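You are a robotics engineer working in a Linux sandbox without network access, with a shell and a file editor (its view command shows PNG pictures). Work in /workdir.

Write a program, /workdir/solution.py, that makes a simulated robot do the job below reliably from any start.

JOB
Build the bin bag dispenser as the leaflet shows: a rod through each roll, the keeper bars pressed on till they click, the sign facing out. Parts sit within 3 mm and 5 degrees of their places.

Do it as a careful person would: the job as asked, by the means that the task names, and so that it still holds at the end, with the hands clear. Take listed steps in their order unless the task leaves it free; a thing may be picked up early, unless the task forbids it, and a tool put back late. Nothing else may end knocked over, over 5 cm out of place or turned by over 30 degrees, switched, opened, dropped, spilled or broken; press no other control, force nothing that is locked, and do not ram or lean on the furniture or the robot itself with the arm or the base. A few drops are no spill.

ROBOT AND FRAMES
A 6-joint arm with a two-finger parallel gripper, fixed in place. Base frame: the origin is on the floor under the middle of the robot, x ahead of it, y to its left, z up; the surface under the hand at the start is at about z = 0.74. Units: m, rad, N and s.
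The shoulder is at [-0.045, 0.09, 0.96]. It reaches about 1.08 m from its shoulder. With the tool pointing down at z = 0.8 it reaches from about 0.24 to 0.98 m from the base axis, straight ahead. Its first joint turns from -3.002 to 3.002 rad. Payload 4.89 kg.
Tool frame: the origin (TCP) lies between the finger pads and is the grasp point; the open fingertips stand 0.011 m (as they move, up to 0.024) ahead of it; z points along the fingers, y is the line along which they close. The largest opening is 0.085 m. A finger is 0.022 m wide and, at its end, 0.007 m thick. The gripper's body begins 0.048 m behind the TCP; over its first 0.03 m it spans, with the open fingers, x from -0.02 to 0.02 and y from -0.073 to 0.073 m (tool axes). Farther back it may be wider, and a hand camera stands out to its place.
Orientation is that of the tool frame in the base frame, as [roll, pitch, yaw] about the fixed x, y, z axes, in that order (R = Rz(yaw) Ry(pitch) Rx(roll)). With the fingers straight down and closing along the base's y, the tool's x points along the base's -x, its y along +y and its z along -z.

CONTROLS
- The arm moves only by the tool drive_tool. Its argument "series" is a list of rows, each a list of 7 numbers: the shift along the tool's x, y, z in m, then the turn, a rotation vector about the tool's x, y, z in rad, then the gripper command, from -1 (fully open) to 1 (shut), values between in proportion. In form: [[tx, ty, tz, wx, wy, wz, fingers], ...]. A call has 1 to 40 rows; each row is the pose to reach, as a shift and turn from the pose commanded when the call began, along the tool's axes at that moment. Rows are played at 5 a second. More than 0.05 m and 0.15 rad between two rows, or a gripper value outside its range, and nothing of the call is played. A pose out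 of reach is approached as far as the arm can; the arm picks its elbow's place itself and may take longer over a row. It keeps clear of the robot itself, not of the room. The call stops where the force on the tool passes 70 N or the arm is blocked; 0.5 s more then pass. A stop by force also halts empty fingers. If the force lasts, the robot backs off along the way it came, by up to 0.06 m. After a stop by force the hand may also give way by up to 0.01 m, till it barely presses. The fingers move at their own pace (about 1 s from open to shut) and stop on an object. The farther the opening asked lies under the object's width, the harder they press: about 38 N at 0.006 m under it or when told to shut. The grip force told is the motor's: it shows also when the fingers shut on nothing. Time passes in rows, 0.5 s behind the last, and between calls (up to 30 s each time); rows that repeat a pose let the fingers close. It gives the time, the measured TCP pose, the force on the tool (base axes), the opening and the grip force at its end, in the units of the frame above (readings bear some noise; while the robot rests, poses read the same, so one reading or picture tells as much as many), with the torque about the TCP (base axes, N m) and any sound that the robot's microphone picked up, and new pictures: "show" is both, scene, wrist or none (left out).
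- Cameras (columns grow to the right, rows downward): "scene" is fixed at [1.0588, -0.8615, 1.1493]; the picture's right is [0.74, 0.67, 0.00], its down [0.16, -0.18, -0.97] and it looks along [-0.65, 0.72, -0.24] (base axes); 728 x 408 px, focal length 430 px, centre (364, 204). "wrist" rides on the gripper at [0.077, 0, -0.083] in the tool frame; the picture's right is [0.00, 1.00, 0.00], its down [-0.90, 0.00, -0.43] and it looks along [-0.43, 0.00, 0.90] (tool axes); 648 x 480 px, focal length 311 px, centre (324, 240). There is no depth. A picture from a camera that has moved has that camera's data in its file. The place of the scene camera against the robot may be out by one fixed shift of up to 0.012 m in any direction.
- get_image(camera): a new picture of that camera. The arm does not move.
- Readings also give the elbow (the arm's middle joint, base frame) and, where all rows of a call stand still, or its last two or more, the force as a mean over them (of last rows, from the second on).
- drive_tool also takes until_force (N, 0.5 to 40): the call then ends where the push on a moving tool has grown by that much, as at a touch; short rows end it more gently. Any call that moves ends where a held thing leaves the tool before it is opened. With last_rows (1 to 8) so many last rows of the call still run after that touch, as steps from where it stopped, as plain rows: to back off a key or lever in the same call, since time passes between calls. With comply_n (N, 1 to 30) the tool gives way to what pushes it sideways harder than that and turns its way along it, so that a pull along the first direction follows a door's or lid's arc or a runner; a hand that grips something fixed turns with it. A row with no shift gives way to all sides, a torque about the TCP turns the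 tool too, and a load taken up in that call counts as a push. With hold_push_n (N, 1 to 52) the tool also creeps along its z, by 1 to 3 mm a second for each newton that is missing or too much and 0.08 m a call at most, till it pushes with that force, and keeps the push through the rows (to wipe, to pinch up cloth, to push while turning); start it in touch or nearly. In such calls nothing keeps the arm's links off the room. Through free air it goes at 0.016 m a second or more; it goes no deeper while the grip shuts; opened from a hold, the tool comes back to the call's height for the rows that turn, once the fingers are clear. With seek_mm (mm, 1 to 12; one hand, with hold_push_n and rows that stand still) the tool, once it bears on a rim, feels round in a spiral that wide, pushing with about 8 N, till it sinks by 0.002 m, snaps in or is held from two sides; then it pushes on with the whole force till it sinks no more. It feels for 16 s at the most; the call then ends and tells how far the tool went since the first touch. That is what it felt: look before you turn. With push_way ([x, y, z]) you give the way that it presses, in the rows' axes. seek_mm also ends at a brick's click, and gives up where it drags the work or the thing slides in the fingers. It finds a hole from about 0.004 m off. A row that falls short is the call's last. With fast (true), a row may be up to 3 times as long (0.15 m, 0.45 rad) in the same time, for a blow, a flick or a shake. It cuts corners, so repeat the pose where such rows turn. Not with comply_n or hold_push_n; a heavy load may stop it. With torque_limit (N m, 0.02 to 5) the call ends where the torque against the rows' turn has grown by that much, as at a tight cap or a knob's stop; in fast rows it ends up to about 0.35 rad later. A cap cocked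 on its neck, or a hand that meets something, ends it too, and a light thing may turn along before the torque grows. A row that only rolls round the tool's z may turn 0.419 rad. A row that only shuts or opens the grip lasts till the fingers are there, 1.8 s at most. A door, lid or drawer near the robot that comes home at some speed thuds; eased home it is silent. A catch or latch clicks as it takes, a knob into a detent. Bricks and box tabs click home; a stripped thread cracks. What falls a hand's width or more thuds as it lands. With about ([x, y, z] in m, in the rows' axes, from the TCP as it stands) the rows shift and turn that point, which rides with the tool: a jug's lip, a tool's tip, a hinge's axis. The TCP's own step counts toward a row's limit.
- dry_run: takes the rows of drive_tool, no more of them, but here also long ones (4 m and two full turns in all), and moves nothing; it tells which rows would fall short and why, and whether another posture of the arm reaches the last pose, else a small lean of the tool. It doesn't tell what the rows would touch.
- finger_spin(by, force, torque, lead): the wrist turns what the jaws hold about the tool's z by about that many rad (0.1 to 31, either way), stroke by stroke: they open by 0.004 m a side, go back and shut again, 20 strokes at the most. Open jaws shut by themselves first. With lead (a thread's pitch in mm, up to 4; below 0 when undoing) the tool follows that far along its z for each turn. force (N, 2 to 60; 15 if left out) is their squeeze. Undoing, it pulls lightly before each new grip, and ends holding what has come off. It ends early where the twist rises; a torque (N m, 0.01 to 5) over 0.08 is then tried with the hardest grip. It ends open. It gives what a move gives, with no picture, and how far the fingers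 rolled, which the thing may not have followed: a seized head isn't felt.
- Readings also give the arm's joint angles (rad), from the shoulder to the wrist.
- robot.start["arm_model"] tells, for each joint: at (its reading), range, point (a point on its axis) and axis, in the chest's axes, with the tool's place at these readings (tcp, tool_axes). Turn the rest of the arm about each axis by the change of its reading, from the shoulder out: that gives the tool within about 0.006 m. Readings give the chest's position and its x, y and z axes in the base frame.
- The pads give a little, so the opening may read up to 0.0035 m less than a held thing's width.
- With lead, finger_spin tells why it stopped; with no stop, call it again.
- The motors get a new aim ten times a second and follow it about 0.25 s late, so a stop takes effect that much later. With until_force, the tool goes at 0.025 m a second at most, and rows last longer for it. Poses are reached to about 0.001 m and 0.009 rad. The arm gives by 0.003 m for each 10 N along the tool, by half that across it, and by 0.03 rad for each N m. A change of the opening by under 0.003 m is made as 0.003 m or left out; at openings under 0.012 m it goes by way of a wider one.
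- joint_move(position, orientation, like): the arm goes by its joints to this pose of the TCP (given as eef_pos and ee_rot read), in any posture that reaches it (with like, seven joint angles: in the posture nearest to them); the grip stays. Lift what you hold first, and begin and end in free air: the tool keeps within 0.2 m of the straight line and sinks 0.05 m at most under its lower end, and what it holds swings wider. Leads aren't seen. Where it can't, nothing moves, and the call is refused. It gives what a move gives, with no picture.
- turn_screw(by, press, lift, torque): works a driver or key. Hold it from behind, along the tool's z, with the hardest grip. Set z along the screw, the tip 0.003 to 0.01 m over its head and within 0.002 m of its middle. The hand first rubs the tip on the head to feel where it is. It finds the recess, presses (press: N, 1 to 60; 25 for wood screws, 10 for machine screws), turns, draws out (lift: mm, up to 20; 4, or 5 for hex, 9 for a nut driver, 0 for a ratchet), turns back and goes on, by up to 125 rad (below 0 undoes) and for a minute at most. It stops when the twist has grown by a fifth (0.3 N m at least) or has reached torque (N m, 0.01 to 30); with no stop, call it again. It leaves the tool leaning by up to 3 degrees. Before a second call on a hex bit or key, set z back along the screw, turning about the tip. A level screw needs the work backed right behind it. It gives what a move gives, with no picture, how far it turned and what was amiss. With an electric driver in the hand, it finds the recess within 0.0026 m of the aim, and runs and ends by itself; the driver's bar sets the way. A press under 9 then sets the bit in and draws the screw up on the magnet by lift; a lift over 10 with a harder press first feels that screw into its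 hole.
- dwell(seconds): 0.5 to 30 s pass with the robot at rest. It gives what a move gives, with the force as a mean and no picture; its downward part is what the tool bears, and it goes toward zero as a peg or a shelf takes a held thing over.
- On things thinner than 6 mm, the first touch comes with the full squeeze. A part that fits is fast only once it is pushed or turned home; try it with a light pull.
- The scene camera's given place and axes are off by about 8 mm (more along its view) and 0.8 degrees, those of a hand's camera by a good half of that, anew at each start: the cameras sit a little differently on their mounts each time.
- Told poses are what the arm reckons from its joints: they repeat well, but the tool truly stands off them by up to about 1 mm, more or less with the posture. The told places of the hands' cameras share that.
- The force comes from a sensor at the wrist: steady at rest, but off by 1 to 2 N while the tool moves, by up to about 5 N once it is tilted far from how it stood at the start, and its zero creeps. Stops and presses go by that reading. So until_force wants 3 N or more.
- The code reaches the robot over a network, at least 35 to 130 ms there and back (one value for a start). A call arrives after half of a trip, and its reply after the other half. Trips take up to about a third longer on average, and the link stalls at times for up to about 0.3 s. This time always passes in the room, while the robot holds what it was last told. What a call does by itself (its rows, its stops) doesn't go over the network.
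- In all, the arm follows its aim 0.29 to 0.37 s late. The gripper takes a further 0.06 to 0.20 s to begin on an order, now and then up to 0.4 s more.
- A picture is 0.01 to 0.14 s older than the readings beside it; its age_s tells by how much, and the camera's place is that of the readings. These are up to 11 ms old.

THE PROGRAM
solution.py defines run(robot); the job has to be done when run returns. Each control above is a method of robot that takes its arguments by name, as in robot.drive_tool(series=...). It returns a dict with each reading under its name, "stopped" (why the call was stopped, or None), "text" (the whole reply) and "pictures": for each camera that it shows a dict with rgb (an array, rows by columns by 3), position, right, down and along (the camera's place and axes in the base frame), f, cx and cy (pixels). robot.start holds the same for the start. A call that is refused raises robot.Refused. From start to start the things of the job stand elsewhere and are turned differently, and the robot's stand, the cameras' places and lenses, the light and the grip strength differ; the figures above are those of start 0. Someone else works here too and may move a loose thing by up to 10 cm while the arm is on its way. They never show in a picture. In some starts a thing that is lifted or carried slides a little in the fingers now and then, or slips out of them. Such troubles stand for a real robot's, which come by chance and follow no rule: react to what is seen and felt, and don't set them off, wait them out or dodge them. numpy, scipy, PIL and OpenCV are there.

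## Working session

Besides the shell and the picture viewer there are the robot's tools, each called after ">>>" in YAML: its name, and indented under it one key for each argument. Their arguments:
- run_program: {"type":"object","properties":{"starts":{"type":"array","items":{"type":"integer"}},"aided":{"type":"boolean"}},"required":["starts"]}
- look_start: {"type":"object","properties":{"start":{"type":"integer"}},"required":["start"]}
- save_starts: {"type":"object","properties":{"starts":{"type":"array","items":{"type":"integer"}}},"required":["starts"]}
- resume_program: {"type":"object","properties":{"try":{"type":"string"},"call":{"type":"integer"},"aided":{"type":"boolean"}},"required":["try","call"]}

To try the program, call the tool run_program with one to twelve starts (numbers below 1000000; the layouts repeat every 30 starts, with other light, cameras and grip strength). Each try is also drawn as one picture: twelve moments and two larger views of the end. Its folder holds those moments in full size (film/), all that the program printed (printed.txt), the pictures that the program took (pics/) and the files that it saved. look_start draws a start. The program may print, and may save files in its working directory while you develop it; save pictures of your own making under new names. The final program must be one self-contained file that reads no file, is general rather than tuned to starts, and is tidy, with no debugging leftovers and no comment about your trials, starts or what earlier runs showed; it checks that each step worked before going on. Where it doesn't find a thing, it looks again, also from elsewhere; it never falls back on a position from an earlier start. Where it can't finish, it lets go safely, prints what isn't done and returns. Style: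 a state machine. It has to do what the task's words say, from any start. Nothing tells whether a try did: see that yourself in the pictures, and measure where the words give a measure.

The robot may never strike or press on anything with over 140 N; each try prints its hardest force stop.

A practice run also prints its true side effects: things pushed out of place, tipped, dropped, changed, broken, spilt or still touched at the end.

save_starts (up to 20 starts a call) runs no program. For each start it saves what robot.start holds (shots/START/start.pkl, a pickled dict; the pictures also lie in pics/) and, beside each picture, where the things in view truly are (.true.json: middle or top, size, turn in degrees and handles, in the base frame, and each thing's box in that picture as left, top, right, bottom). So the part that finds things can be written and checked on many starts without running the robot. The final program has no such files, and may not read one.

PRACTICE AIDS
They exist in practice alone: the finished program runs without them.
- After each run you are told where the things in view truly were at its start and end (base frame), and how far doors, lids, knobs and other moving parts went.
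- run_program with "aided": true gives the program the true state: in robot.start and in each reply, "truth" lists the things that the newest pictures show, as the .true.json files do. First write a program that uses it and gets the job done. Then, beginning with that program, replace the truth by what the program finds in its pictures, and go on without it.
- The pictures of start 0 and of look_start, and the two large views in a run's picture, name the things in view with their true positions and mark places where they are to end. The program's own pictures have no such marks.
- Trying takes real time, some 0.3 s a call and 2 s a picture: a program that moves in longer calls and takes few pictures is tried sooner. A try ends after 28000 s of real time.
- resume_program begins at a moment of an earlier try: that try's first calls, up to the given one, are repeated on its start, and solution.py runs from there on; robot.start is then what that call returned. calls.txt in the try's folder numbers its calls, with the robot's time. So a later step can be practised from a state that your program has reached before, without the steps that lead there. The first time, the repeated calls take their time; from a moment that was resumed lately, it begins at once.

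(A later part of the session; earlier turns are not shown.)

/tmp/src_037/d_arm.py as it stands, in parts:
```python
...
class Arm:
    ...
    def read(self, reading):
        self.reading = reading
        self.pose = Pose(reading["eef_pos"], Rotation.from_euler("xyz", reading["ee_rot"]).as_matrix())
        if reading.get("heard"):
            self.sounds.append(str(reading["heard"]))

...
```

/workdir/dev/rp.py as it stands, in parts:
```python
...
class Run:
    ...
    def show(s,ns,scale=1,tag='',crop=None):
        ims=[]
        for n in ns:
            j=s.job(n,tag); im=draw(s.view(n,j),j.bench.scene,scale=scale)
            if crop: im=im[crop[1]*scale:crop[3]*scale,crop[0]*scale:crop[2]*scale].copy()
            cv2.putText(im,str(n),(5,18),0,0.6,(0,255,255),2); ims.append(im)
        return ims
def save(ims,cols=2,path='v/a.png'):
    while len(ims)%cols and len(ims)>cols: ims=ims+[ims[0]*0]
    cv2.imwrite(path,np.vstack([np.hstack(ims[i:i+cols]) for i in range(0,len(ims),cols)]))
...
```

```bash
cd /workdir; cat src/a_geom.py src/b_shapes.py; cat dev/lg; ls runs | tail -8
```

```text
"""Builds the bin bag dispenser: side plates, three rolls on their rods, keeper bars and the sign.

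The parts are found by fitting models of them to the hand camera's pictures. A state machine (`Job`) does the
leaflet's steps in their order, checks each by sight, touch or sound, and looks again for whatever has moved or fallen.
"""

import math
from collections import Counter, namedtuple
from enum import Enum
from functools import cached_property, lru_cache
from itertools import islice, product
from operator import itemgetter

import cv2
import numpy as np
from scipy.ndimage import distance_transform_edt
from scipy.spatial.transform import Rotation

UP = np.array([0.0, 0.0, 1.0])
EYE = np.eye(3)
BOTH_WAYS = (1, -1)


# ---------------------------------------------------------------- geometry

def vec(*values):
    return np.array(values, float)


def unit(v):
    return np.asarray(v, float) / np.linalg.norm(v, axis=-1, keepdims=True)


def level(heading):
    return vec(math.cos(heading), math.sin(heading), 0.0)


def heading_of(v):
    return math.atan2(v[1], v[0])


def wrap(angle):
    return (angle + math.pi) % (2 * math.pi) - math.pi


def turn(rotvec):
    return cv2.Rodrigues(np.asarray(rotvec, float))[0]


def rotvec_of(R):
    return Rotation.from_matrix(R).as_rotvec()


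class Pose:
    """A rigid transform; `a @ b` chains two of them (keeping the axes square) or maps points."""

    def __init__(self, p=(0, 0, 0), R=EYE):
        self.p, self.R = np.array(p, float), np.array(R, float)

    def __matmul__(self, other):
        if isinstance(other, Pose):
            R = self.R @ other.R
            return Pose(self.p + self.R @ other.p, R @ (1.5 * EYE - 0.5 * R.T @ R))
        return np.asarray(other, float) @ self.R.T + self.p

    def inv(self):
        return Pose(-self.R.T @ self.p, self.R.T)

    def moved(self, shift):
        return Pose(self.p + shift, self.R)

    def at_height(self, z):
        return Pose((self.p[0], self.p[1], z), self.R)

    @property
    def yaw(self):
        return heading_of(self.R[:, 0])


def flat(x, y, z, yaw=0.0):
    return Pose((x, y, z), turn(UP * yaw))


def turned_round(pose, way):
    return pose @ flat(0, 0, 0, 0 if way > 0 else math.pi)


def tilted(pose, tilt):
    return pose @ Pose(R=turn((0, tilt, 0)))


def upright(pose, up=UP):
    """The pose turned about its y axis till its z axis is as near to `up` as can be."""
    y = pose.R[:, 1]
    x = unit(np.cross(y, up))
    return Pose(pose.p, np.column_stack([x, y, np.cross(x, y)]))


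def hand_axes(heading, lean=0.0):
    """Tool axes with the fingers down, leaning towards `heading`, the camera behind them."""
    ahead = level(heading)
    z = ahead * math.sin(lean) - UP * math.cos(lean)
    x = -ahead * math.cos(lean) - UP * math.sin(lean)
    return np.column_stack([x, np.cross(z, x), z])


FINGER_HALF = 0.0114     # half the width of a finger, near its tip


def tips_ahead(opening):
    """How far the fingertips stand ahead of the TCP at this opening."""
    return math.sqrt(0.0575 ** 2 - (opening / 2 - 0.0057) ** 2) - 0.033


# ---------------------------------------------------------------- what the parts look like

NOTHING, PALE, SLATE, WOOD, ORANGE, STEEL, WHITE, BLUE, GREEN, BLACK, BORE, BOARD, PRINT = range(13)

# Typical colour of each paint, with the table's grey at 1.
COLOURS = np.array([[1.0, 1.0, 1.0], [1.0, 1.0, 1.0], [0.42, 0.48, 0.55], [0.80, 0.55, 0.28],
                    [1.30, 0.62, 0.28], [1.05, 1.05, 1.05], [1.35, 1.35, 1.30], [0.20, 0.50, 1.00],
                    [0.32, 0.78, 0.30], [0.16, 0.16, 0.17], [0.15, 0.09, 0.05], [1.45, 1.45, 1.42],
                    [1.0, 1.0, 1.0]])

# The bands (from, to, softness) of lightness, redness and blueness in which each paint shows.
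GREY = (-0.12, 0.14, 0.08), (-0.22, 0.15, 0.1)
BANDS = {PALE: ((0.6, 9, 0.15), *GREY),
         WHITE: ((0.7, 9, 0.2), *GREY),
         BOARD: ((1.12, 9, 0.2), *GREY),
         STEEL: ((-1, 9, 0.1), *GREY),
         SLATE: ((0.04, 0.78, 0.1), (-0.4, 0.03, 0.08), (-0.05, 0.38, 0.08)),
         WOOD: ((0.08, 1.3, 0.05), (0.17, 0.6, 0.08), (-1.2, -0.22, 0.1)),
         ORANGE: ((0.25, 9, 0.1), (0.52, 9, 0.14), (-9, -0.2, 0.1)),
         BLUE: ((-1, 9, 0.1), (-9, -0.2, 0.1), (0.32, 9, 0.12)),
         GREEN: ((-1, 9, 0.1), (-9, -0.25, 0.1), (-9, -0.2, 0.1)),
         BLACK: ((-1, 0.5, 0.15), (-0.15, 0.18, 0.1), (-0.2, 0.2, 0.1)),
         BORE: ((-1, 0.45, 0.15), (-0.1, 9, 0.1))}
PLAIN_SLATE = (0.04, 1.1, 0.1), (-0.25, -0.035, 0.03), (0.0, 0.2, 0.04)

# How far the edges of each paint are told by tint alone, and not by lightness.
BY_TINT = np.array([{WOOD: 0.6, ORANGE: 0.95}.get(paint, 0.3) for paint in range(len(COLOURS))])

TABLE_Z = 0.74
TABLE_DEPTH = 0.595      # from its front edge to the wall
FLOOR = 0.008            # thickness of the base
CHANNEL_X = 0.095        # the side plates stand this far from the base's middle
CHANNEL_TOP = 0.024
SIGN_SLOT_Y = -0.124
SIGN_SLOT_TOP = 0.018
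PLATE_H = 0.066
NOTCH_PITCH = 0.072
NOTCH_FLOOR = 0.042
SIGN_H, SIGN_HALF = 0.036, 0.075
KEEPER_H = 0.0165
KEEPER_SKIRT = 0.008     # how far a keeper bar sinks over its plate
ROD_R, ROD_END_R, ROD_HALF = 0.006, 0.0046, 0.118
ROLL_R, ROLL_HALF, BORE_R = 0.0256, 0.082, 0.0105
RACK_FLOOR, RACK_PITCH, RIB_TOP = 0.006, 0.045, 0.020
CRADLE_Z = 0.0418        # height of the axis of a roll that lies between two ribs of the rack
REST_PITCH, REST_ROD_Z = 0.040, 0.020
ROD_Z = FLOOR + NOTCH_FLOOR + ROD_R
ROLL_SAG = BORE_R - ROD_R


class Solid:
    """A convex outline (anticlockwise, in the two axes after `axis`) drawn out along `axis`, and scaled at its ends."""

    def __init__(self, outline, axis, lo, hi, paint, scales=(1, 1)):
        low, high = (np.roll(np.column_stack([np.full(len(outline), float(end)), np.multiply(outline, scale)]), axis, 1)
                     for end, scale in zip((lo, hi), scales))
        normals, along = np.cross(np.roll(low, -1, axis=0) - low, high - low), EYE[axis]
        normals /= np.linalg.norm(normals, axis=1, keepdims=True)
        self.paint = paint
        self.corners = np.vstack([low, high])
        self.normals = np.vstack([normals, along, -along])
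        self.offsets = np.r_[(normals * low).sum(1), hi, -lo]
        self.edges = []
        for i, normal in enumerate(normals):
            j = (i + 1) % len(normals)
            self.edges += [(low[i], low[j], normal, -along), (high[i], high[j], normal, along),
                           (low[i], high[i], normals[i - 1], normal)]

    def entry(self, origin, rays):
        """Distance along each ray at which it enters (infinite where it misses), and the normal there."""
        rate = rays @ self.normals.T
        rate[np.abs(rate) < 1e-12] = 1e-12
        t = (self.offsets - origin @ self.normals.T) / rate
        entries = np.where(rate < 0, t, -np.inf)
        enter, leave = entries.max(1), np.where(rate > 0, t, np.inf).min(1)
        return np.where((enter < leave) & (enter > 0), enter, np.inf), self.normals[entries.argmax(1)]

    def gap(self, points):
        return (points @ self.normals.T - self.offsets).max(1)


def box(x, y, z, paint):
    (x0, x1), (y0, y1) = sorted(x), sorted(y)
    return Solid([(x0, y0), (x1, y0), (x1, y1), (x0, y1)], 2, *z, paint)


def barrel(radius, lo, hi, paint, sides, axis=1, scales=(1, 1)):
    angles = 2 * np.pi * (np.arange(sides) + 0.5) / sides
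    return Solid(radius * np.column_stack([np.cos(angles), np.sin(angles)]), axis, lo, hi, paint, scales)


def chamfered(radius, half, length, end_radius, paint, sides):
    scale = end_radius / radius
    return [barrel(radius, *span(half - length), paint, sides),
            barrel(radius, -half, length - half, paint, sides, scales=(scale, 1)),
            barrel(radius, half - length, half, paint, sides, scales=(1, scale))]


def span(half, middle=0.0):
    return middle - half, middle + half


class Shape:
    """Solids, with sample points along their edges. Long parts lie along their y axis."""

    def __init__(self, solids):
        self.solids = solids
        self.corners = np.vstack([s.corners for s in solids])
        self.lo, self.hi = self.corners.min(0), self.corners.max(0)
        self.middle, self.half = (self.lo + self.hi) / 2, (self.hi - self.lo) / 2
        self.radius = np.linalg.norm(self.corners - self.middle, axis=1).max()
        rows = []
        for solid in solids:
            for a, b, face1, face2 in solid.edges:
                length = np.linalg.norm(b - a)
                if length < 0.0017:
                    continue
                count = 1 if length < 0.0035 else max(3, int(length / (0.003 if length < 0.04 else 0.006)))
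                trim = min(0.0012 / length, 0.3)
                for s in trim + (1 - 2 * trim) * (np.arange(count) + 0.5) / count:
                    rows.append(np.r_[a + s * (b - a), (b - a) / length, face1, face2, solid.paint])
        rows = np.array(rows)
        self.points, self.tangents, self.face1, self.face2 = (rows[:, i:i + 3] for i in (0, 3, 6, 9))
        self.paints = rows[:, 12].astype(int)
        self.probes = np.vstack([self.corners, self.points, [s.corners.mean(0) for s in solids]])

    def gap(self, points, limit):
        """How near the points come to this shape, as far as that is under `limit`."""
        points = points[((points > self.lo - limit) & (points < self.hi + limit)).all(1)]
        return min(limit, *(s.gap(points).min() for s in self.solids)) if len(points) else limit


def base_shape():
    solids = [box(span(0.112), span(0.124, -0.010), (0, FLOOR), PALE),
              box(span(0.0795), span(0.0063, SIGN_SLOT_Y), (FLOOR, SIGN_SLOT_TOP), SLATE)]
    solids += [box(span(0.0083, x), span(0.1094), (FLOOR, CHANNEL_TOP), SLATE) for x in span(CHANNEL_X)]
    return Shape(solids)


def plate_shape():
    half, foot, bevel, notch = 0.105, 0.002, 0.003, 0.0065
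    body = [(foot - half, 0), (half - foot, 0), (half, foot), (half, NOTCH_FLOOR), (-half, NOTCH_FLOOR), (-half, foot)]
    cuts = [-half] + [y + s * notch for y in (-NOTCH_PITCH, 0, NOTCH_PITCH) for s in (-1, 1)] + [half]
    widths = [bevel] + [0.004] * 6 + [bevel]
    teeth = [[(a, NOTCH_FLOOR), (b, NOTCH_FLOOR), (b, PLATE_H - bevel), (b - wb, PLATE_H), (a + wa, PLATE_H),
              (a, PLATE_H - bevel)] for a, b, wa, wb in zip(cuts[::2], cuts[1::2], widths[::2], widths[1::2])]
    return Shape([Solid(outline, 0, *span(0.003), SLATE) for outline in [body] + teeth])


def sign_shape():
    """The print is on the side towards -x, with its blue field towards -y."""
    return Shape([box(span(0.002), span(SIGN_HALF), (0, SIGN_H), WHITE),
                  box((-0.00205, -0.002), span(0.0725), (0.002, SIGN_H - 0.002), PRINT)])


def rack_shape():
    solids = [box(span(0.063), span(0.085), (0, RACK_FLOOR), WOOD)]
    for x, slot in ((-RACK_PITCH, 0.0034), (0.0, 0.0034), (RACK_PITCH, 0.0024)):
        solids += [box((x + s * slot, x + s * (slot + 0.006)), span(0.06), (RACK_FLOOR, RIB_TOP), WOOD)
                   for s in (-1, 1)]
    return Shape(solids)


def rest_shape():
    solids = [box((0.05 * s, 0.06 * s), span(0.06), (0, 0.006), WOOD) for s in (-1, 1)]
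    for y in span(0.066):
        solids.append(box(span(0.06), span(0.006, y), (0, REST_ROD_Z - ROD_R), WOOD))
        solids += [box((a * s, b * s), span(0.006, y), (REST_ROD_Z - ROD_R, 0.022), WOOD)
                   for a, b in ((0.007, 0.033), (0.047, 0.06)) for s in (-1, 1)]
    return Shape(solids)


def roll_shape(paint):
    return Shape(chamfered(ROLL_R, ROLL_HALF, 0.001, ROLL_R - 0.001, paint, 28) +
                 [barrel(0.0124, *span(ROLL_HALF + 1e-4), WOOD, 20), barrel(BORE_R, *span(ROLL_HALF + 2e-4), BORE, 20)])


def rod_shape():
    return Shape(chamfered(ROD_R + 0.0001, ROD_HALF, 0.003, ROD_END_R, STEEL, 14))


def keeper_shape():
    return Shape([box(span(0.008), span(0.1095), (0, KEEPER_H), ORANGE)])


def leaflet_shape():
    """A board on a stand; its lower edge runs along x, and it leans back along y."""
    return Shape([Solid([(0, 0.002), (0.003, 0), (0.155, 0.263), (0.152, 0.265)], 0, *span(0.21), BOARD),
                  Solid([(0.01, 0), (0.15, 0), (0.15, 0.245)], 0, *span(0.15), PRINT)])


@lru_cache(None)
def hand_shape(millimetres):
    """Fingers, links, body and camera in the tool frame, at an opening of so many millimetres."""
    tip, inner = tips_ahead(millimetres / 1000), millimetres / 2000
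    finger = [(inner, tip), (inner, tip - 0.057), (inner + 0.031, tip - 0.057), (inner + 0.031, tip - 0.047),
              (inner + 0.008, tip)]
    links = [(0.008, -0.095), (0.07, -0.095), (max(0.058, inner + 0.031), -0.065), (inner + 0.031, tip - 0.047),
             (inner + 0.004, tip - 0.04), (0.007, -0.075)]
    solids = []
    for outline, half in ((finger, 0.0115), (links, 0.02)):
        solids.append(Solid(outline, 0, *span(half), PRINT))
        solids.append(Solid([(-y, z) for y, z in reversed(outline)], 0, *span(half), PRINT))
    solids.append(box(span(0.02), span(0.03), (-0.078, -0.05), PRINT))
    solids.append(barrel(0.042, -0.24, -0.078, PRINT, 12, axis=2))
    solids.append(box((-0.059, -0.03), span(0.024), (-0.13, -0.084), PRINT))
    solids.append(box((0.04, 0.102), span(0.022), (-0.122, -0.082), PRINT))
    return Shape(solids)


def pads_shape(opening):
    """The dark rubber of the two pads in the tool frame, and the fingers behind it."""
    tip, inner = tips_ahead(opening), opening / 2 + 0.0002
    outline = [(tip - 0.034, -0.011), (tip - 0.004, -0.011), (tip, -0.006), (tip, 0.005), (tip - 0.004, 0.011),
               (tip - 0.034, 0.011)]
    solids = []
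    for s in (-1, 1):
        solids += [Solid(outline, 1, *sorted((s * inner, s * (inner + 0.002))), BLACK),
                   Solid(outline, 1, *sorted((s * (inner + 0.002), s * (inner + 0.007))), PRINT),
                   box(span(0.02), (s * (inner - 0.01), s * (inner + 0.01)), (-0.06, tip - 0.034), PRINT)]
    return Shape(solids)


class Part:
    """A thing whose pose is kept relative to the thing that carries it.

    `width` is what the fingers span when they take it the usual way. When it is lost, its `berths` (where it last
    stood and where it was to go, each a carrier and a pose on it) and its `home` are the first places to look in.
    """

    def __init__(self, name, shape, carrier=None, local=Pose(), width=0.0):
        self.name, self.shape, self.width = name, shape, width
        self.carrier, self.local = carrier, local
        self.round = shape is not None and len(shape.solids[0].corners) > 20
        self.lost, self.tumbled = False, False
        self.home, self.berths = (carrier, local), []

    @property
    def pose(self):
        return self.local if self.carrier is None else self.carrier.pose @ self.local

    @pose.setter
    def pose(self, pose):
        self.local = pose if self.carrier is None else self.carrier.pose.inv() @ pose

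    @property
    def centre(self):
        return self.pose @ self.shape.middle

    @property
    def known(self):
        return not self.lost and (self.carrier is None or self.carrier.known)

    @property
    def threaded(self):
        return self.round and self.carrier.round

    @property
    def on_end(self):
        return abs(self.pose.R[2, 1]) > 0.7

    @property
    def upended(self):
        return self.on_end and not self.round

    @property
    def foot(self):
        """The part's axes in the middle of its lower end."""
        return self.pose @ Pose(self.shape.middle - EYE[1] * math.copysign(self.shape.half[1], self.pose.R[2, 1]))

    @property
    def plumb(self):
        """The pose of a flat part on end once its faces have been tipped upright about its foot."""
        foot = self.foot
        return foot @ flat(0, 0, 0, -math.atan(foot.R[2, 0] / foot.R[2, 1])) @ foot.inv() @ self.pose

    def flipped(self, *rotvec):
        """The pose after a turn about its own middle and axes."""
        return self.pose @ Pose(self.shape.middle, turn(rotvec)) @ Pose(-self.shape.middle)

    def width_along(self, way):
        """How thick it is along this one of its own directions."""
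        return self.width if self.round else 2 * self.shape.half[np.abs(way).argmax()]

    def put_on(self, carrier, pose=None):
        self.carrier, self.pose = carrier, pose or self.pose

    def goes_with(self, other):
        return self is other or (self.carrier is not None and self.carrier.goes_with(other))

    def gap(self, other, limit):
        """How near two parts come, as far as that is under `limit`."""
        there, own, others = other.pose.inv() @ self.pose, self.shape, other.shape
        if np.linalg.norm(there @ own.middle - others.middle) > own.radius + others.radius + limit:
            return limit
        return min(others.gap(there @ own.probes, limit), own.gap(there.inv() @ others.probes, limit))


def cast(parts, origin, rays):
    """Distance to, paint of and normal of what each ray meets first."""
    depth, paint, facing = np.full(len(rays), np.inf), np.full(len(rays), NOTHING), np.zeros((len(rays), 3))
    origin = np.broadcast_to(origin, rays.shape)
    for part in parts:
        pose = part.pose
        start, way = pose.inv() @ origin, rays @ pose.R
        near = np.flatnonzero(np.linalg.norm(np.cross(part.shape.middle - start, way), axis=1) < part.shape.radius)
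        for solid in part.shape.solids if len(near) else ():
            t, normal = solid.entry(start[near], way[near])
            first = t < depth[near]
            hit = near[first]
            depth[hit], paint[hit], facing[hit] = t[first], solid.paint, normal[first] @ pose.R.T
    return depth, paint, facing
#!/bin/bash
# dev/lg RUN_START [from-call] [to-call] : short log
r=${1%_*}; s=${1#*_}; [ "$r" = "$1" ] && s='*'
d=$(ls -d /workdir/runs/$(printf %03d $r)_start$s); awk -v n=${2:-0} -v m=${3:-99999} '{ if (match($0,/^    \.[0-9]+/)) c=substr($0,6,RLENGTH-5)+0; if (c>=n && c<=m) print }' $d/log.txt | ( [ -n "$ALL" ] && cat || grep -vP '^    \.[0-9]* t=[0-9.]* [0-9]*r  .*o=[0-9.]*$' ) | sed 's/STOP stopped in row \([0-9]*\): the force on the tool changed.*/TOUCH \1/' | cut -c1-170
036_start160
036_start162
037_start20
037_start22
037_start23
037_start24
037_start25
037_start26
```

```bash
cd /workdir; cat dev/rp.py; cat dev/spy.py; cat dev/build.sh
```

```text
"""offline: restore a Job at a snapshot of a run"""
import glob
exec(open('dev/lib.py').read())
_s=open('dev/spy.py').read(); exec(_s[:_s.index('RESUME=None')])
def rundir(r):
    a=str(r).split('_'); return glob.glob(f'runs/{int(a[0]):03d}_start'+(a[1] if len(a)>1 else '*'))[0]
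def dec(l):
    l=dict(l)
    if l.get('pictures'): l['pictures']={c:dict(p,rgb=cv2.imdecode(p['rgb'],1)) if np.ndim(p['rgb'])<3 else p for c,p in l['pictures'].items()}
    return l
class Stop(Exception): pass
class Fake:
    class Refused(Exception): pass
    def __init__(s,rec,n=0): s.rec=rec; s.start=dec(rec[0][2]); s.n=n; s.live=False
    def __getattr__(s,name):
        def call(**kw):
            if not s.live or s.n+1>=len(s.rec) or s.rec[s.n+1][0]!=name: raise Stop((s.n,name))
            s.n+=1; return dec(s.rec[s.n][2])
        return call
class Run:
    def __init__(s,r): s.dir=rundir(r); s.rec,s.models=pickle.load(open(s.dir+'/rec.pkl','rb'))
    def snap(s,n,tag=''):
        c=[m for m in s.models if m[0]<=n and tag in m[1]]
        return c[-1]
    def job(s,n,tag=''):
        m=s.snap(n,tag); f=Fake(s.rec,n); j=Job(f); load_state(j,m[2])
        k=n
        while 'eef_pos' not in s.rec[k][2]: k-=1
        j.arm.read(dec(s.rec[k][2]))
        if s.rec[n][2].get('pictures'): j.arm.pose=told_pose(s.rec[n][2]['pictures']['wrist'])@j.pilot.camera.mount.inv()
        j.arm.aim=j.arm.pose; j.pilot.track(); return j
    def view(s,n,j):
        k=n
        while 'opening' not in s.rec[k][2]: k-=1
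        return View(dec(s.rec[n][2])['pictures']['wrist'],s.rec[k][2]['opening'],j.pilot.camera)
    def show(s,ns,scale=1,tag='',crop=None):
        ims=[]
        for n in ns:
            j=s.job(n,tag); im=draw(s.view(n,j),j.bench.scene,scale=scale)
            if crop: im=im[crop[1]*scale:crop[3]*scale,crop[0]*scale:crop[2]*scale].copy()
            cv2.putText(im,str(n),(5,18),0,0.6,(0,255,255),2); ims.append(im)
        return ims
def save(ims,cols=2,path='v/a.png'):
    while len(ims)%cols and len(ims)>cols: ims=ims+[ims[0]*0]
    cv2.imwrite(path,np.vstack([np.hstack(ims[i:i+cols]) for i in range(0,len(ims),cols)]))
if __name__=='__main__' and len(sys.argv)>2 and sys.argv[0].endswith('rp.py'):
    save(Run(sys.argv[1]).show([int(a) for a in sys.argv[2:]],scale=2 if len(sys.argv)==3 else 1))


# ================================================================ development spy (not part of the program)
import pickle, sys, time, traceback
_NAMES={'base':'dispenser base','leaflet':'dispenser leaflet','sign':'colour sign','blue roll':'blue bag roll','green roll':'green bag roll','black roll':'black bag roll'}
class Spy:
    def __init__(s,robot):
        s.r=robot; s.start=robot.start; s.Refused=robot.Refused; s.n=0; s.rec=[]; s.out=open('log.txt','w'); s.truth=robot.start.get('truth') or []; s.t=0; s.pics=0; s.models=[]; s.job=[]; s.plan=None; s.left=None
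        s.keep('start',{},robot.start)
    def keep(s,name,kw,l):
        m={k:v for k,v in l.items() if k not in('pictures','text')}
        if l.get('pictures'):
            m['pictures']={c:dict(p,rgb=cv2.imencode('.png',np.asarray(p['rgb']))[1]) for c,p in l['pictures'].items() if c=='wrist'}; s.truth=l.get('truth') or []; s.pics+=1
        s.rec.append((name,kw,m))
    def drop(s,kw):
        j=s.job[0] if s.job else None; p=j and j.pilot.load; rows=kw['series']
        if not p: s.left=None
        if not p or not DROPS or 'until_force' in kw or j.arm.asked: return False
        key=p.name.split()[-1]+('+rod' if len(j.bench.group(p))>1 else '')
        if s.plan is None:
            s.rng=np.random.default_rng(int(abs(s.start['eef_pos'][0])*1e4)+DROPS[0]); s.plan=list(DROPS[1])
        if key not in s.plan: return False
        if s.left is None: s.left=int(s.rng.integers(*(DROPS[2] if len(DROPS)>2 else (8,24))))
        if s.left>=len(rows): s.left-=len(rows); return False
        s.plan.remove(key); k=max(s.left,1); s.left=None
        l=s.r.drive_tool(series=rows[:k]); s.n+=1; s.keep('drive_tool',dict(series=rows[:k]),l)
        for g in (1-2*(l['opening']+0.012)/0.085,1):
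            kw2=dict(series=[[0,0,0,0,0,0,float(max(g,-1))]]); l=s.r.drive_tool(**kw2); s.n+=1; s.keep('drive_tool',kw2,l)
        s.say(f"    .{s.n} DROP {key} row {k}/{len(rows)} {l['eef_pos']} o={l['opening']}"); s.dropped=dict(l,stopped='dropped'); return True
    def say(s,*a): print(*a,file=s.out); s.out.flush()
    def __getattr__(s,name):
        def call(**kw):
            if name=='drive_tool' and s.drop(kw): return s.dropped
            l=getattr(s.r,name)(**kw); s.n+=1; s.keep(name,kw,l); s.t=l.get('t',s.t)
            if name=='drive_tool':
                odd=[k[:12]+':'+str(v)[:70] for k,v in l.items() if k.startswith(('out of','heard'))]+(['STOP '+l['stopped'][:60]] if l['stopped'] else [])
                s.say(f"    .{s.n} t={l['t']} {len(kw['series'])}r {kw.get('until_force','')} {l['eef_pos']} F{l['ft_force']} o={l['opening']}",*odd)
            return l
        return call
    def error(s,part):
        ts=[t for t in s.truth if t['name']==_NAMES.get(part.name,part.name)]
        if not ts: return ''
        c=part.pose@(0,0.0965,0.1325) if part.name=='leaflet' else part.centre
        t=min(ts,key=lambda t:np.linalg.norm(c-t['centre']))
        return 'err %s tilt %s'%((part.pose.R.T@(c-t['centre'])*1000).round(1).tolist(),t['tilt'])
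def dump_state(j):
    b=j.bench; cam=j.pilot.camera; al=[b.table,b.hand]+b.parts+[b.astray]
    return dict(parts=[(p.local.p.tolist(),p.local.R.tolist(),al.index(p.carrier) if p.carrier else None,p.lost) for p in al],tumbled=[p.tumbled for p in al],
        cam=(cam.error.p.tolist(),cam.error.R.tolist(),None if cam.grey is None else cam.grey.tolist(),cam.mask_margin),done=[al.index(p) for p in j.done],surveyed=j.surveyed,berths=[[(al.index(c),q.p.tolist(),q.R.tolist()) for c,q in p.berths] for p in al],asked=j.arm.asked,front=b.front and (b.front.p.tolist(),b.front.R.tolist()))
def load_state(j,s):
    b=j.bench; cam=j.pilot.camera; al=[b.table,b.hand]+b.parts+[b.astray]
    for p,(q,R,c,lost) in zip(al,s['parts']): p.local=Pose(q,R); p.carrier=None if c is None else al[c]; p.lost=lost
    for p,bs in zip(al,s.get('berths',[])): p.berths=[(al[c],Pose(q,R)) for c,q,R in bs]
    for p,t in zip(al,s.get('tumbled',[])): p.tumbled=t
    cam.error=Pose(*s['cam'][:2]); cam.grey=np.float32(s['cam'][2]); cam.mask_margin=s['cam'][3]; j.done.clear(); j.done.update(al[i] for i in s['done']); j.surveyed=s['surveyed']; j.arm.asked=s['asked']; b.front=s.get('front') and Pose(*s['front'])
def verdict(spy):
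    try:
        ts=spy.r.get_image(camera='scene')['truth']; b=next(t for t in ts if t['name']=='dispenser base'); F=flat(*b['centre'][:2],0,math.radians(b['yaw']))@Pose((0,0.01,0)); out=[]
        want={'side plate':[(x,0,.781) for x in(-.095,.095)],'keeper bar':[(x,0,.815) for x in(-.095,.095)],'rod':[(0,y,.796) for y in(-.072,0,.072)],'colour sign':[(0,-.124,.766)],'blue bag roll':[(0,.072,.792)],'green bag roll':[(0,0,.792)],'black bag roll':[(0,-.072,.792)]}
        for t in ts:
            if t['name'] in want: e=min((F.inv()@np.array(t['centre'])-w for w in want[t['name']]),key=np.linalg.norm)*1000; out.append('%s %.1f'%(t['name'].split()[0],np.linalg.norm(e))+('(%.1f)'%e[0] if t['name'][-3:] in('rod','oll') else ''))
        spy.say('VERDICT',len(out),', '.join(out))
    except Exception as e: spy.say('VERDICT ?',e)
RESUME=None
_run=run
def run(robot):
    spy=Spy(robot); job=spy.job
    def snap(tag):
        b=job[0].bench; cam=job[0].pilot.camera
        spy.models.append((spy.n,tag,dump_state(job[0])))
    def wrap_(cls,name,show):
        f=getattr(cls,name)
        def g(self,*a,**k):
            r=f(self,*a,**k); show(self,r,*a,**k); return r
        setattr(cls,name,g)
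    def ev(b,views,p): return '%d/%d/%d'%tuple(100*np.array(evidence(views,b.scene,p))[:3])
    def on_borne(b,r,views,p,*a): spy.say(f'  seen#{spy.n}',p.name,bool(r),ev(b,views,p),spy.error(p)); snap('seen '+p.name)
    def on_one(b,r,v,p): spy.say(f'  one#{spy.n}',p.name,bool(r),np.round(evidence([v],b.scene,*b.group(p)),2).tolist(),spy.error(p)); snap('one '+p.name)
    def on_find(b,r,views,p,*a,**k): spy.say(f'  find#{spy.n}',p.name,r,ev(b,views,p) if r else '',p.centre.round(3)); snap('find '+p.name)
    def on_cal(b,r,views,*a,**k): c=views[0].camera.error; spy.say('  cal',(c.p*1000).round(1),(rotvec_of(c.R)*1000).round(1),b.table.pose.p[2].round(4)); snap('cal')
    wrap_(Bench,'borne_out',on_borne); wrap_(Bench,'confirm_as_one',on_one); wrap_(Bench,'find',on_find); wrap_(Bench,'calibrate',on_cal)
    wrap_(Bench,'find_again',lambda b,r,v,p,*a: (spy.say(f'  fallen#{spy.n}',p.name,r,p.carrier.name,p.centre.round(3),p.pose.R[2].round(2),spy.error(p)),snap('fallen')))
    wrap_(View,'blue_field',lambda v,r,*a: spy.say('  blue %.2f'%r)); wrap_(View,'groove',lambda v,r,*a: r is not None and spy.say('  groove %.2f'%r))
    wrap_(Job,'push_rod',lambda j,r,rod,c: (spy.say(f'  pushrod#{spy.n}',r,'at %.1f'%(rod.local.p[1]*1000)),snap('rod')))
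    wrap_(Job,'choose_grip',lambda j,r,p,*a: spy.say('  grip',p.name,(p.pose.inv()@r.pose).p.round(3),r.pose.R[:,2].round(2),'cpu %.0f'%time.process_time()))
    wrap_(Job,'hook_in',lambda j,r,*a: spy.say('  hook',r,(j.bench.sign.local@j.bench.sign.shape.middle*1000).round(1)))
    wrap_(Job,'pushed_along',lambda j,r,*a: spy.say('  pushed',r))
    wrap_(Bench,'gone',lambda b,r,v: r and spy.say('  gone',[p.name for p in r]))
    wrap_(Job,'next_state',lambda j,r: (spy.say('==',r.name,spy.n,'t',spy.t,'cpu %.0f'%time.process_time()),snap('== '+r.name)))
    wrap_(Job,'seated',lambda j,r,p: (spy.say('  seated',r,(p.local.p*1000).round(1),spy.error(p)),snap('seated')))
    def on_load(j,r,v):
        p=j.pilot.load; spy.say(f'  load#{spy.n}',p.name,ev(j.bench,[v],p),(p.local@p.shape.middle*1000).round(1).tolist(),'pitch %.1f'%math.degrees(math.asin(p.local.R[2,1])),'slope %.1f'%math.degrees(math.asin(p.pose.R[2,1])),spy.error(p)); snap('load')
    wrap_(Job,'measure_load',on_load)
    init=Job.__init__
    def init2(self,r):
        job.append(self); init(self,r)
        if ONLY and not ONLY(self,self.bench.sign): self.done.add(self.bench.sign)
        if RESUME: load_state(self,RESUME); self.pilot.track()
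    Job.__init__=init2
    si=Setback.__init__
    def si2(self,*a): spy.say('!!',*a); snap('setback'); si(self,*a)
    Setback.__init__=si2
    if ONLY:
        fo=Job.first_open
        Job.first_open=lambda j,parts: fo(j,[p for p in parts if ONLY(j,p)])
    try: _run(spy)
    except BaseException:
        spy.say(traceback.format_exc()); print(traceback.format_exc()[-600:])
    finally:
        verdict(spy)
        pickle.dump((spy.rec,spy.models),open('rec.pkl','wb'))
DROPS=None; ONLY=None
#!/bin/bash
cd /workdir; cat src/*.py > solution.py; [ "$1" = clean ] || { cat dev/spy.py >> solution.py; echo "$1" >> solution.py; }; python -m py_compile solution.py && python -m pyflakes solution.py 2>/dev/null; wc -l solution.py
```

```bash
cd /workdir; for s in 20 22; do echo "#### $s"; dev/lg 37_$s | grep -E '^(==|!!|  fallen|  grip|.*DROP|VERDICT)' | awk '!(p==$0){print} {p=$0}' | cut -c1-150 | head -70; done
```

```text
#### 20
== SURVEY 0 t 0 cpu 1
== PLATE 24 t 42.1 cpu 60
    .37 DROP plate row 1/6 [0.446, 0.217, 0.8895] o=0.0
!! the part has slipped out of the fingers
  fallen#48 side plate True heap [0.449 0.256 0.755] [ 0.92 -0.01  0.38] err [1.0, 0.4, -1.6] tilt 67
== PLATE 48 t 116.6 cpu 71
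!! there is no room to take the side plate
!! there is no way to slide the side plate clear
== PLATE 52 t 133.3 cpu 75
!! there is no room to take the side plate
!! there is no way to slide the side plate clear
== PLATE 56 t 140.3 cpu 78
!! there is no room to take the side plate
!! there is no way to slide the side plate clear
== PLATE 60 t 147.3 cpu 81
!! there is no room to take the side plate
!! there is no way to slide the side plate clear
== PLATE 64 t 154.0 cpu 84
!! there is no room to take the side plate
!! there is no way to slide the side plate clear
== PLATE 68 t 160.8 cpu 87
!! there is no room to take the side plate
!! there is no way to slide the side plate clear
== PLATE 72 t 167.3 cpu 90
!! there is no room to take the side plate
!! there is no way to slide the side plate clear
== PLATE 76 t 174.2 cpu 93
!! there is no room to take the side plate
  fallen#97 side plate True heap [0.486 0.279 0.748] [ 0.99 -0.    0.1 ] err [-0.0, 0.4, 1.2] tilt 84
== PLATE 97 t 222.2 cpu 105
!! there is no room to take the side plate
  fallen#120 side plate True heap [0.533 0.312 0.747] [ 1.   -0.01  0.09] err [0.1, 0.8, -0.3] tilt 84
== PLATE 120 t 280.9 cpu 114
  grip side plate [0.014 0.041 0.033] [-0.33 -0.13 -0.94] cpu 116
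== PLATE 162 t 389.9 cpu 147
!! the arm was held up on its way
== PLATE 169 t 408.5 cpu 150
VERDICT 11 side 72.0, side 168.0, rod 259.7(-257.0), black 371.0(-253.0), rod 222.5(-218.7), green 421.9(-389.2), rod 187.2(-181.1), blue 428.3(-373.7
#### 22
== SURVEY 0 t 0 cpu 1
== PLATE 24 t 41.7 cpu 96
    .41 DROP plate row 2/3 [0.4838, 0.2395, 0.8377] o=0.0
!! the part has slipped out of the fingers
  fallen#52 side plate True base [0.512 0.263 0.781] [-0.01 -0.    1.  ] err [-0.3, -0.0, 0.0] tilt 0
== PLATE 52 t 119.8 cpu 106
== PLATE 54 t 131.2 cpu 107
== PLATE 80 t 171.5 cpu 112
== KEEPER 82 t 175.6 cpu 113
    .97 DROP bar row 14/23 [0.5844, 0.1919, 0.9215] o=0.0
!! the part has slipped out of the fingers
  fallen#106 keeper bar True heap [0.63  0.294 0.75 ] [-0.19  0.01  0.98] err [-0.2, 0.0, -0.2] tilt 111
== KEEPER 106 t 224.2 cpu 123
!! there is no room to take the keeper bar
  fallen#133 keeper bar True table [0.654 0.305 0.749] [0. 0. 1.] err [-0.6, -0.0, 0.9] tilt 90
== KEEPER 133 t 299.4 cpu 135
  grip keeper bar [-0.028  0.01   0.008] [-0.  0. -1.] cpu 139
  fallen#163 keeper bar True table [0.734 0.31  0.749] [0. 0. 1.] err [-0.4, -0.3, 0.9] tilt 90
== KEEPER 163 t 373.7 cpu 147
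  grip keeper bar [-0.028  0.01   0.008] [ 0.  0. -1.] cpu 153
  fallen#193 keeper bar True table [0.732 0.312 0.749] [0. 0. 1.] err [-0.5, 0.4, 0.9] tilt 90
== KEEPER 193 t 453.3 cpu 160
  grip keeper bar [-0.028  0.01   0.008] [-0.  0. -1.] cpu 165
  fallen#223 keeper bar True table [0.73  0.316 0.749] [0. 0. 1.] err [-0.3, 0.3, 0.9] tilt 90
== KEEPER 223 t 529.5 cpu 173
  grip keeper bar [-0.028  0.01   0.008] [-0.  0. -1.] cpu 178
  fallen#253 keeper bar True table [0.727 0.319 0.749] [0. 0. 1.] err [-0.0, 0.2, 0.9] tilt 90
== KEEPER 253 t 606.1 cpu 185
  grip keeper bar [-0.028  0.01   0.008] [-0.  0. -1.] cpu 190
  fallen#283 keeper bar True table [0.725 0.322 0.749] [0. 0. 1.] err [0.1, 0.1, 0.9] tilt 90
== KEEPER 283 t 681.8 cpu 196
  grip keeper bar [-0.028  0.01   0.008] [-0.  0. -1.] cpu 200
  fallen#313 keeper bar True table [0.721 0.326 0.749] [0. 0. 1.] err [-0.3, -0.3, 0.9] tilt 90
== KEEPER 313 t 756.5 cpu 207
  grip keeper bar [-0.028  0.01   0.008] [-0.  0. -1.] cpu 211
  fallen#343 keeper bar True table [0.718 0.33  0.749] [0. 0. 1.] err [-0.7, 0.2, 0.9] tilt 90
== KEEPER 343 t 831.8 cpu 218
  grip keeper bar [-0.028  0.01   0.008] [-0.  0. -1.] cpu 222
  fallen#373 keeper bar True table [0.715 0.334 0.749] [0. 0. 1.] err [0.0, -0.1, 0.9] tilt 90
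== KEEPER 373 t 907.0 cpu 229
  grip keeper bar [-0.028  0.01   0.008] [-0.  0. -1.] cpu 233
  fallen#403 keeper bar True table [0.712 0.337 0.749] [0. 0. 1.] err [0.1, -0.3, 0.9] tilt 90
== KEEPER 403 t 982.9 cpu 241
  grip keeper bar [-0.028  0.01   0.008] [-0.  0. -1.] cpu 246
  fallen#433 keeper bar True table [0.71  0.34  0.749] [0. 0. 1.] err [-0.4, 0.1, 0.9] tilt 90
== KEEPER 433 t 1058.9 cpu 253
VERDICT 11 side 0.7, side 0.6, rod 256.2(-252.0), black 396.0(-387.4), rod 216.5(-211.5), green 467.6(-417.9), rod 178.1(-171.8), blue 465.0(-414.9), 
```

```bash
cd /workdir; ALL=1 dev/lg 37_22 163 196 | cut -c1-160
```

```text
    .164 t=386.4 26r  [0.4927, 0.3673, 0.9988] F[-0.1, 0.3, 0.0] o=0.0849
  seen#165 base True 98/89/99 err [0.3, -0.4, 0.6] tilt 0
    .166 t=393.1 25r  [0.7385, 0.3155, 0.9263] F[-0.2, 0.2, 0.5] o=0.0849
  seen#167 keeper bar True 100/100/90 err [-0.4, 0.2, 0.9] tilt 90
    .168 t=400.6 30r  [0.7332, 0.2672, 0.9216] F[-0.8, -0.5, -0.8] o=0.0849
  seen#169 keeper bar True 100/100/78 err [-0.8, -0.0, 0.9] tilt 90
  groove 0.12
  groove 0.01
  groove 0.41
  groove 0.00
  groove 0.12
  groove 0.01
  groove 0.00
  groove 0.41
  grip keeper bar [-0.028  0.01   0.008] [ 0.  0. -1.] cpu 153
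    .170 t=407.8 14r  [0.7239, 0.3097, 0.8366] F[-0.5, 0.1, 0.1] o=0.0279
  one#171 keeper bar True [1.0, 1.0, 1.0] err [-0.9, -0.6, -0.2] tilt 90
    .172 t=409.5 4r  [0.7239, 0.3096, 0.8068] F[-0.7, 0.1, 0.2] o=0.0279
    .173 t=411.8 8r 7 [0.7243, 0.3098, 0.7767] F[-0.6, -0.1, 0.2] o=0.0279
    .174 t=413.2 1r  [0.7243, 0.3098, 0.7769] F[-0.5, 0.0, 0.5] o=0.0167
    .175 t=414.5 3r  [0.7248, 0.3099, 0.8074] F[-0.6, 0.3, -0.7] o=0.0167
    .176 t=416.0 4r  [0.7244, 0.31, 0.8371] F[-0.7, -0.3, -0.6] o=0.0167
  load#177 keeper bar 100/100/97 [-10.5, -0.3, 27.3] pitch -0.1 slope 0.2 err [-1.6, 0.3, -0.8] tilt 90
    .178 t=419.5 11r  [0.7563, 0.2506, 0.8026] F[-0.1, -0.7, -2.7] o=0.0167
    .179 t=424.0 19r 4 [0.7381, 0.2818, 0.7693] F[0.1, -0.6, -1.9] o=0.0167 TOUCH 19
    .180 t=425.0 1r  [0.7382, 0.2817, 0.7701] F[0.3, -0.8, -2.7] o=0.0167
    .181 t=426.2 1r  [0.7382, 0.2817, 0.7702] F[0.3, -1.0, -2.3] o=0.022
    .182 t=427.5 3r  [0.7498, 0.2613, 0.7886] F[0.2, -1.2, -2.1] o=0.022
    .183 t=429.0 4r  [0.7619, 0.2398, 0.8063] F[0.5, -0.6, -2.7] o=0.022
    .184 t=430.4 3r  [0.7734, 0.2189, 0.8244] F[0.5, -0.6, -2.3] o=0.022
    .185 t=431.9 4r  [0.7855, 0.1983, 0.8426] F[0.3, -0.8, -2.3] o=0.022
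    .186 t=437.7 24r  [0.6964, 0.3885, 1.0527] F[-1.0, -0.1, 0.8] o=0.0853
    .188 t=441.4 14r  [0.6519, 0.2706, 1.0519] F[-1.0, -0.1, 0.5] o=0.0853
    .190 t=445.1 14r  [0.7655, 0.2173, 1.0512] F[-0.7, -0.3, -0.9] o=0.0853
    .192 t=453.3 36r  [0.7403, 0.3038, 1.0518] F[-0.1, 0.1, -0.2] o=0.0853
  find#193 keeper bar True 100/100/80 [0.732 0.312 0.749]
  fallen#193 keeper bar True table [0.732 0.312 0.749] [0. 0. 1.] err [-0.5, 0.4, 0.9] tilt 90
== KEEPER 193 t 453.3 cpu 160
    .194 t=465.4 26r  [0.4925, 0.3672, 0.9991] F[-0.1, 0.0, 0.1] o=0.0853
  seen#195 base True 100/89/99 err [0.3, -0.6, 0.6] tilt 0
    .196 t=470.6 18r  [0.728, 0.3183, 0.9263] F[-0.9, 0.1, 0.7] o=0.0853
  seen#197 keeper bar True 100/95/90 err [-0.3, 0.2, 0.9] tilt 90
```

```bash
cd /workdir; cat > /tmp/m.py <<'E'
exec(open('dev/rp.py').read())
def lastpic(r,n):
    while not r.rec[n][2].get('pictures'): n-=1
    return n
ims=[]
for name,n in (('37_20',52),('37_23',9999),('37_24',9999),('37_25',9999),('37_26',9999),('37_22',110)):
    r=Run(name); n=lastpic(r,min(n,len(r.rec)-2))
    im=r.show([n])[0]; cv2.putText(im,name,(100,18),0,0.6,(0,255,255),2); ims.append(im)
save(ims,3)
E
python /tmp/m.py; for s in 23 24 25 26; do echo "#### $s"; dev/lg 37_$s | grep -E '^(==|!!|  fallen|  grip|.*DROP)' | grep -v '^== ' | awk '!(p==$0){print} {p=$0}' | cut -c1-150 | head -16; done
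```

```text
#### 23
    .39 DROP plate row 3/5 [0.6579, 0.3276, 0.8446] o=0.0
!! the part has slipped out of the fingers
  fallen#50 side plate True base [0.684 0.352 0.781] [-0.01  0.    1.  ] err [-0.2, -0.0, 0.5] tilt 0
    .89 DROP bar row 11/15 [0.7176, 0.3001, 0.932] o=0.0
!! the part has slipped out of the fingers
  fallen#98 keeper bar True heap [0.734 0.323 0.767] [ 0.   -0.16 -0.99] err [0.2, 0.1, -1.0] tilt 9
    .159 DROP sign row 10/17 [0.6143, 0.3027, 0.9106] o=0.0
!! the part has slipped out of the fingers
  fallen#170 sign False heap [0.614 0.303 0.77 ] [ 0.   -0.01  1.  ] err [130.2, -17.4, 19.4] tilt 88
  fallen#178 sign True heap [0.476 0.289 0.758] [-0.42 -0.16 -0.89] err [-10.7, 2.5, -5.0] tilt 88
  grip sign [-0.    -0.05  -0.013] [-0.54 -0.15 -0.83] cpu 122
!! the fingers did not shut on the sign
  grip sign [-0.    -0.05  -0.013] [-0.53 -0.17 -0.83] cpu 124
!! the fingers did not shut on the sign
  grip sign [-0.    -0.05  -0.013] [-0.54 -0.15 -0.83] cpu 126
!! the fingers did not shut on the sign
#### 24
    .37 DROP plate row 12/18 [0.6028, 0.4104, 0.9401] o=0.0
!! the part has slipped out of the fingers
  fallen#46 side plate True heap [0.626 0.448 0.767] [-1. -0.  0.] err [-0.2, -0.7, 0.8] tilt 90
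  grip side plate [-0.009 -0.041  0.033] [-0.12  0.27 -0.95] cpu 77
!! the side plate sits askew in the fingers
  fallen#103 side plate True heap [0.409 0.282 0.753] [ 0.97 -0.22  0.08] err [-0.3, 0.4, 0.7] tilt 86
!! the side plate is not where it was
  fallen#117 side plate True heap [0.409 0.283 0.753] [ 0.97 -0.22  0.09] err [-0.3, 0.3, 0.4] tilt 86
!! the side plate is not where it was
  fallen#131 side plate True heap [0.409 0.282 0.753] [ 0.97 -0.22  0.09] err [-0.1, 0.3, 0.6] tilt 86
!! the side plate is not where it was
  fallen#145 side plate True heap [0.409 0.283 0.753] [ 0.97 -0.22  0.09] err [-0.2, 0.2, 0.6] tilt 86
!! the side plate is not where it was
  fallen#159 side plate True heap [0.409 0.283 0.753] [ 0.97 -0.22  0.09] err [-0.1, 0.3, 0.5] tilt 86
!! the side plate is not where it was
  fallen#173 side plate True heap [0.409 0.283 0.753] [ 0.97 -0.22  0.08] err [0.1, 0.2, 0.6] tilt 86
#### 25
    .37 DROP plate row 8/13 [0.5008, 0.4297, 0.9399] o=0.0
!! the part has slipped out of the fingers
  fallen#46 side plate True heap [0.515 0.446 0.781] [-0.  0.  1.] err [0.1, -0.6, 0.0] tilt 0
    .107 DROP bar row 5/24 [0.7672, 0.2205, 0.8899] o=0.0
!! the part has slipped out of the fingers
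  fallen#118 keeper bar True heap [0.779 0.188 0.761] [ 0.12  0.1  -0.99] err [-0.1, 0.1, -0.4] tilt 8
!! the fingers did not shut on the keeper bar
!! no longer in its place: keeper bar
  fallen#168 keeper bar True table [0.768 0.121 0.749] [0. 0. 1.] err [-0.2, -0.4, 0.8] tilt 0
    .202 DROP sign row 2/17 [0.6732, 0.2214, 0.904] o=0.0
!! the part has slipped out of the fingers
  fallen#213 sign True heap [0.697 0.201 0.747] [-0.97 -0.    0.25] err [-1.4, 0.2, 0.0] tilt 102
!! there is no room to take the sign
  fallen#230 sign True heap [0.721 0.219 0.747] [-0.97 -0.    0.25] err [-1.1, -0.4, -0.3] tilt 102
!! there is no room to take the sign
!! there is no way to slide the sign clear
#### 26
    .37 DROP plate row 1/5 [0.6729, 0.3644, 0.8945] o=0.0
!! the part has slipped out of the fingers
  fallen#48 side plate True heap [0.674 0.4   0.761] [ 0.93 -0.05  0.38] err [0.6, 1.0, 0.6] tilt 69
!! there is no room to take the side plate
!! there is no way to slide the side plate clear
!! there is no room to take the side plate
!! there is no way to slide the side plate clear
!! there is no room to take the side plate
!! there is no way to slide the side plate clear
!! there is no room to take the side plate
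!! there is no way to slide the side plate clear
!! there is no room to take the side plate
!! there is no way to slide the side plate clear
!! there is no room to take the side plate
!! there is no way to slide the side plate clear
!! there is no room to take the side plate
```

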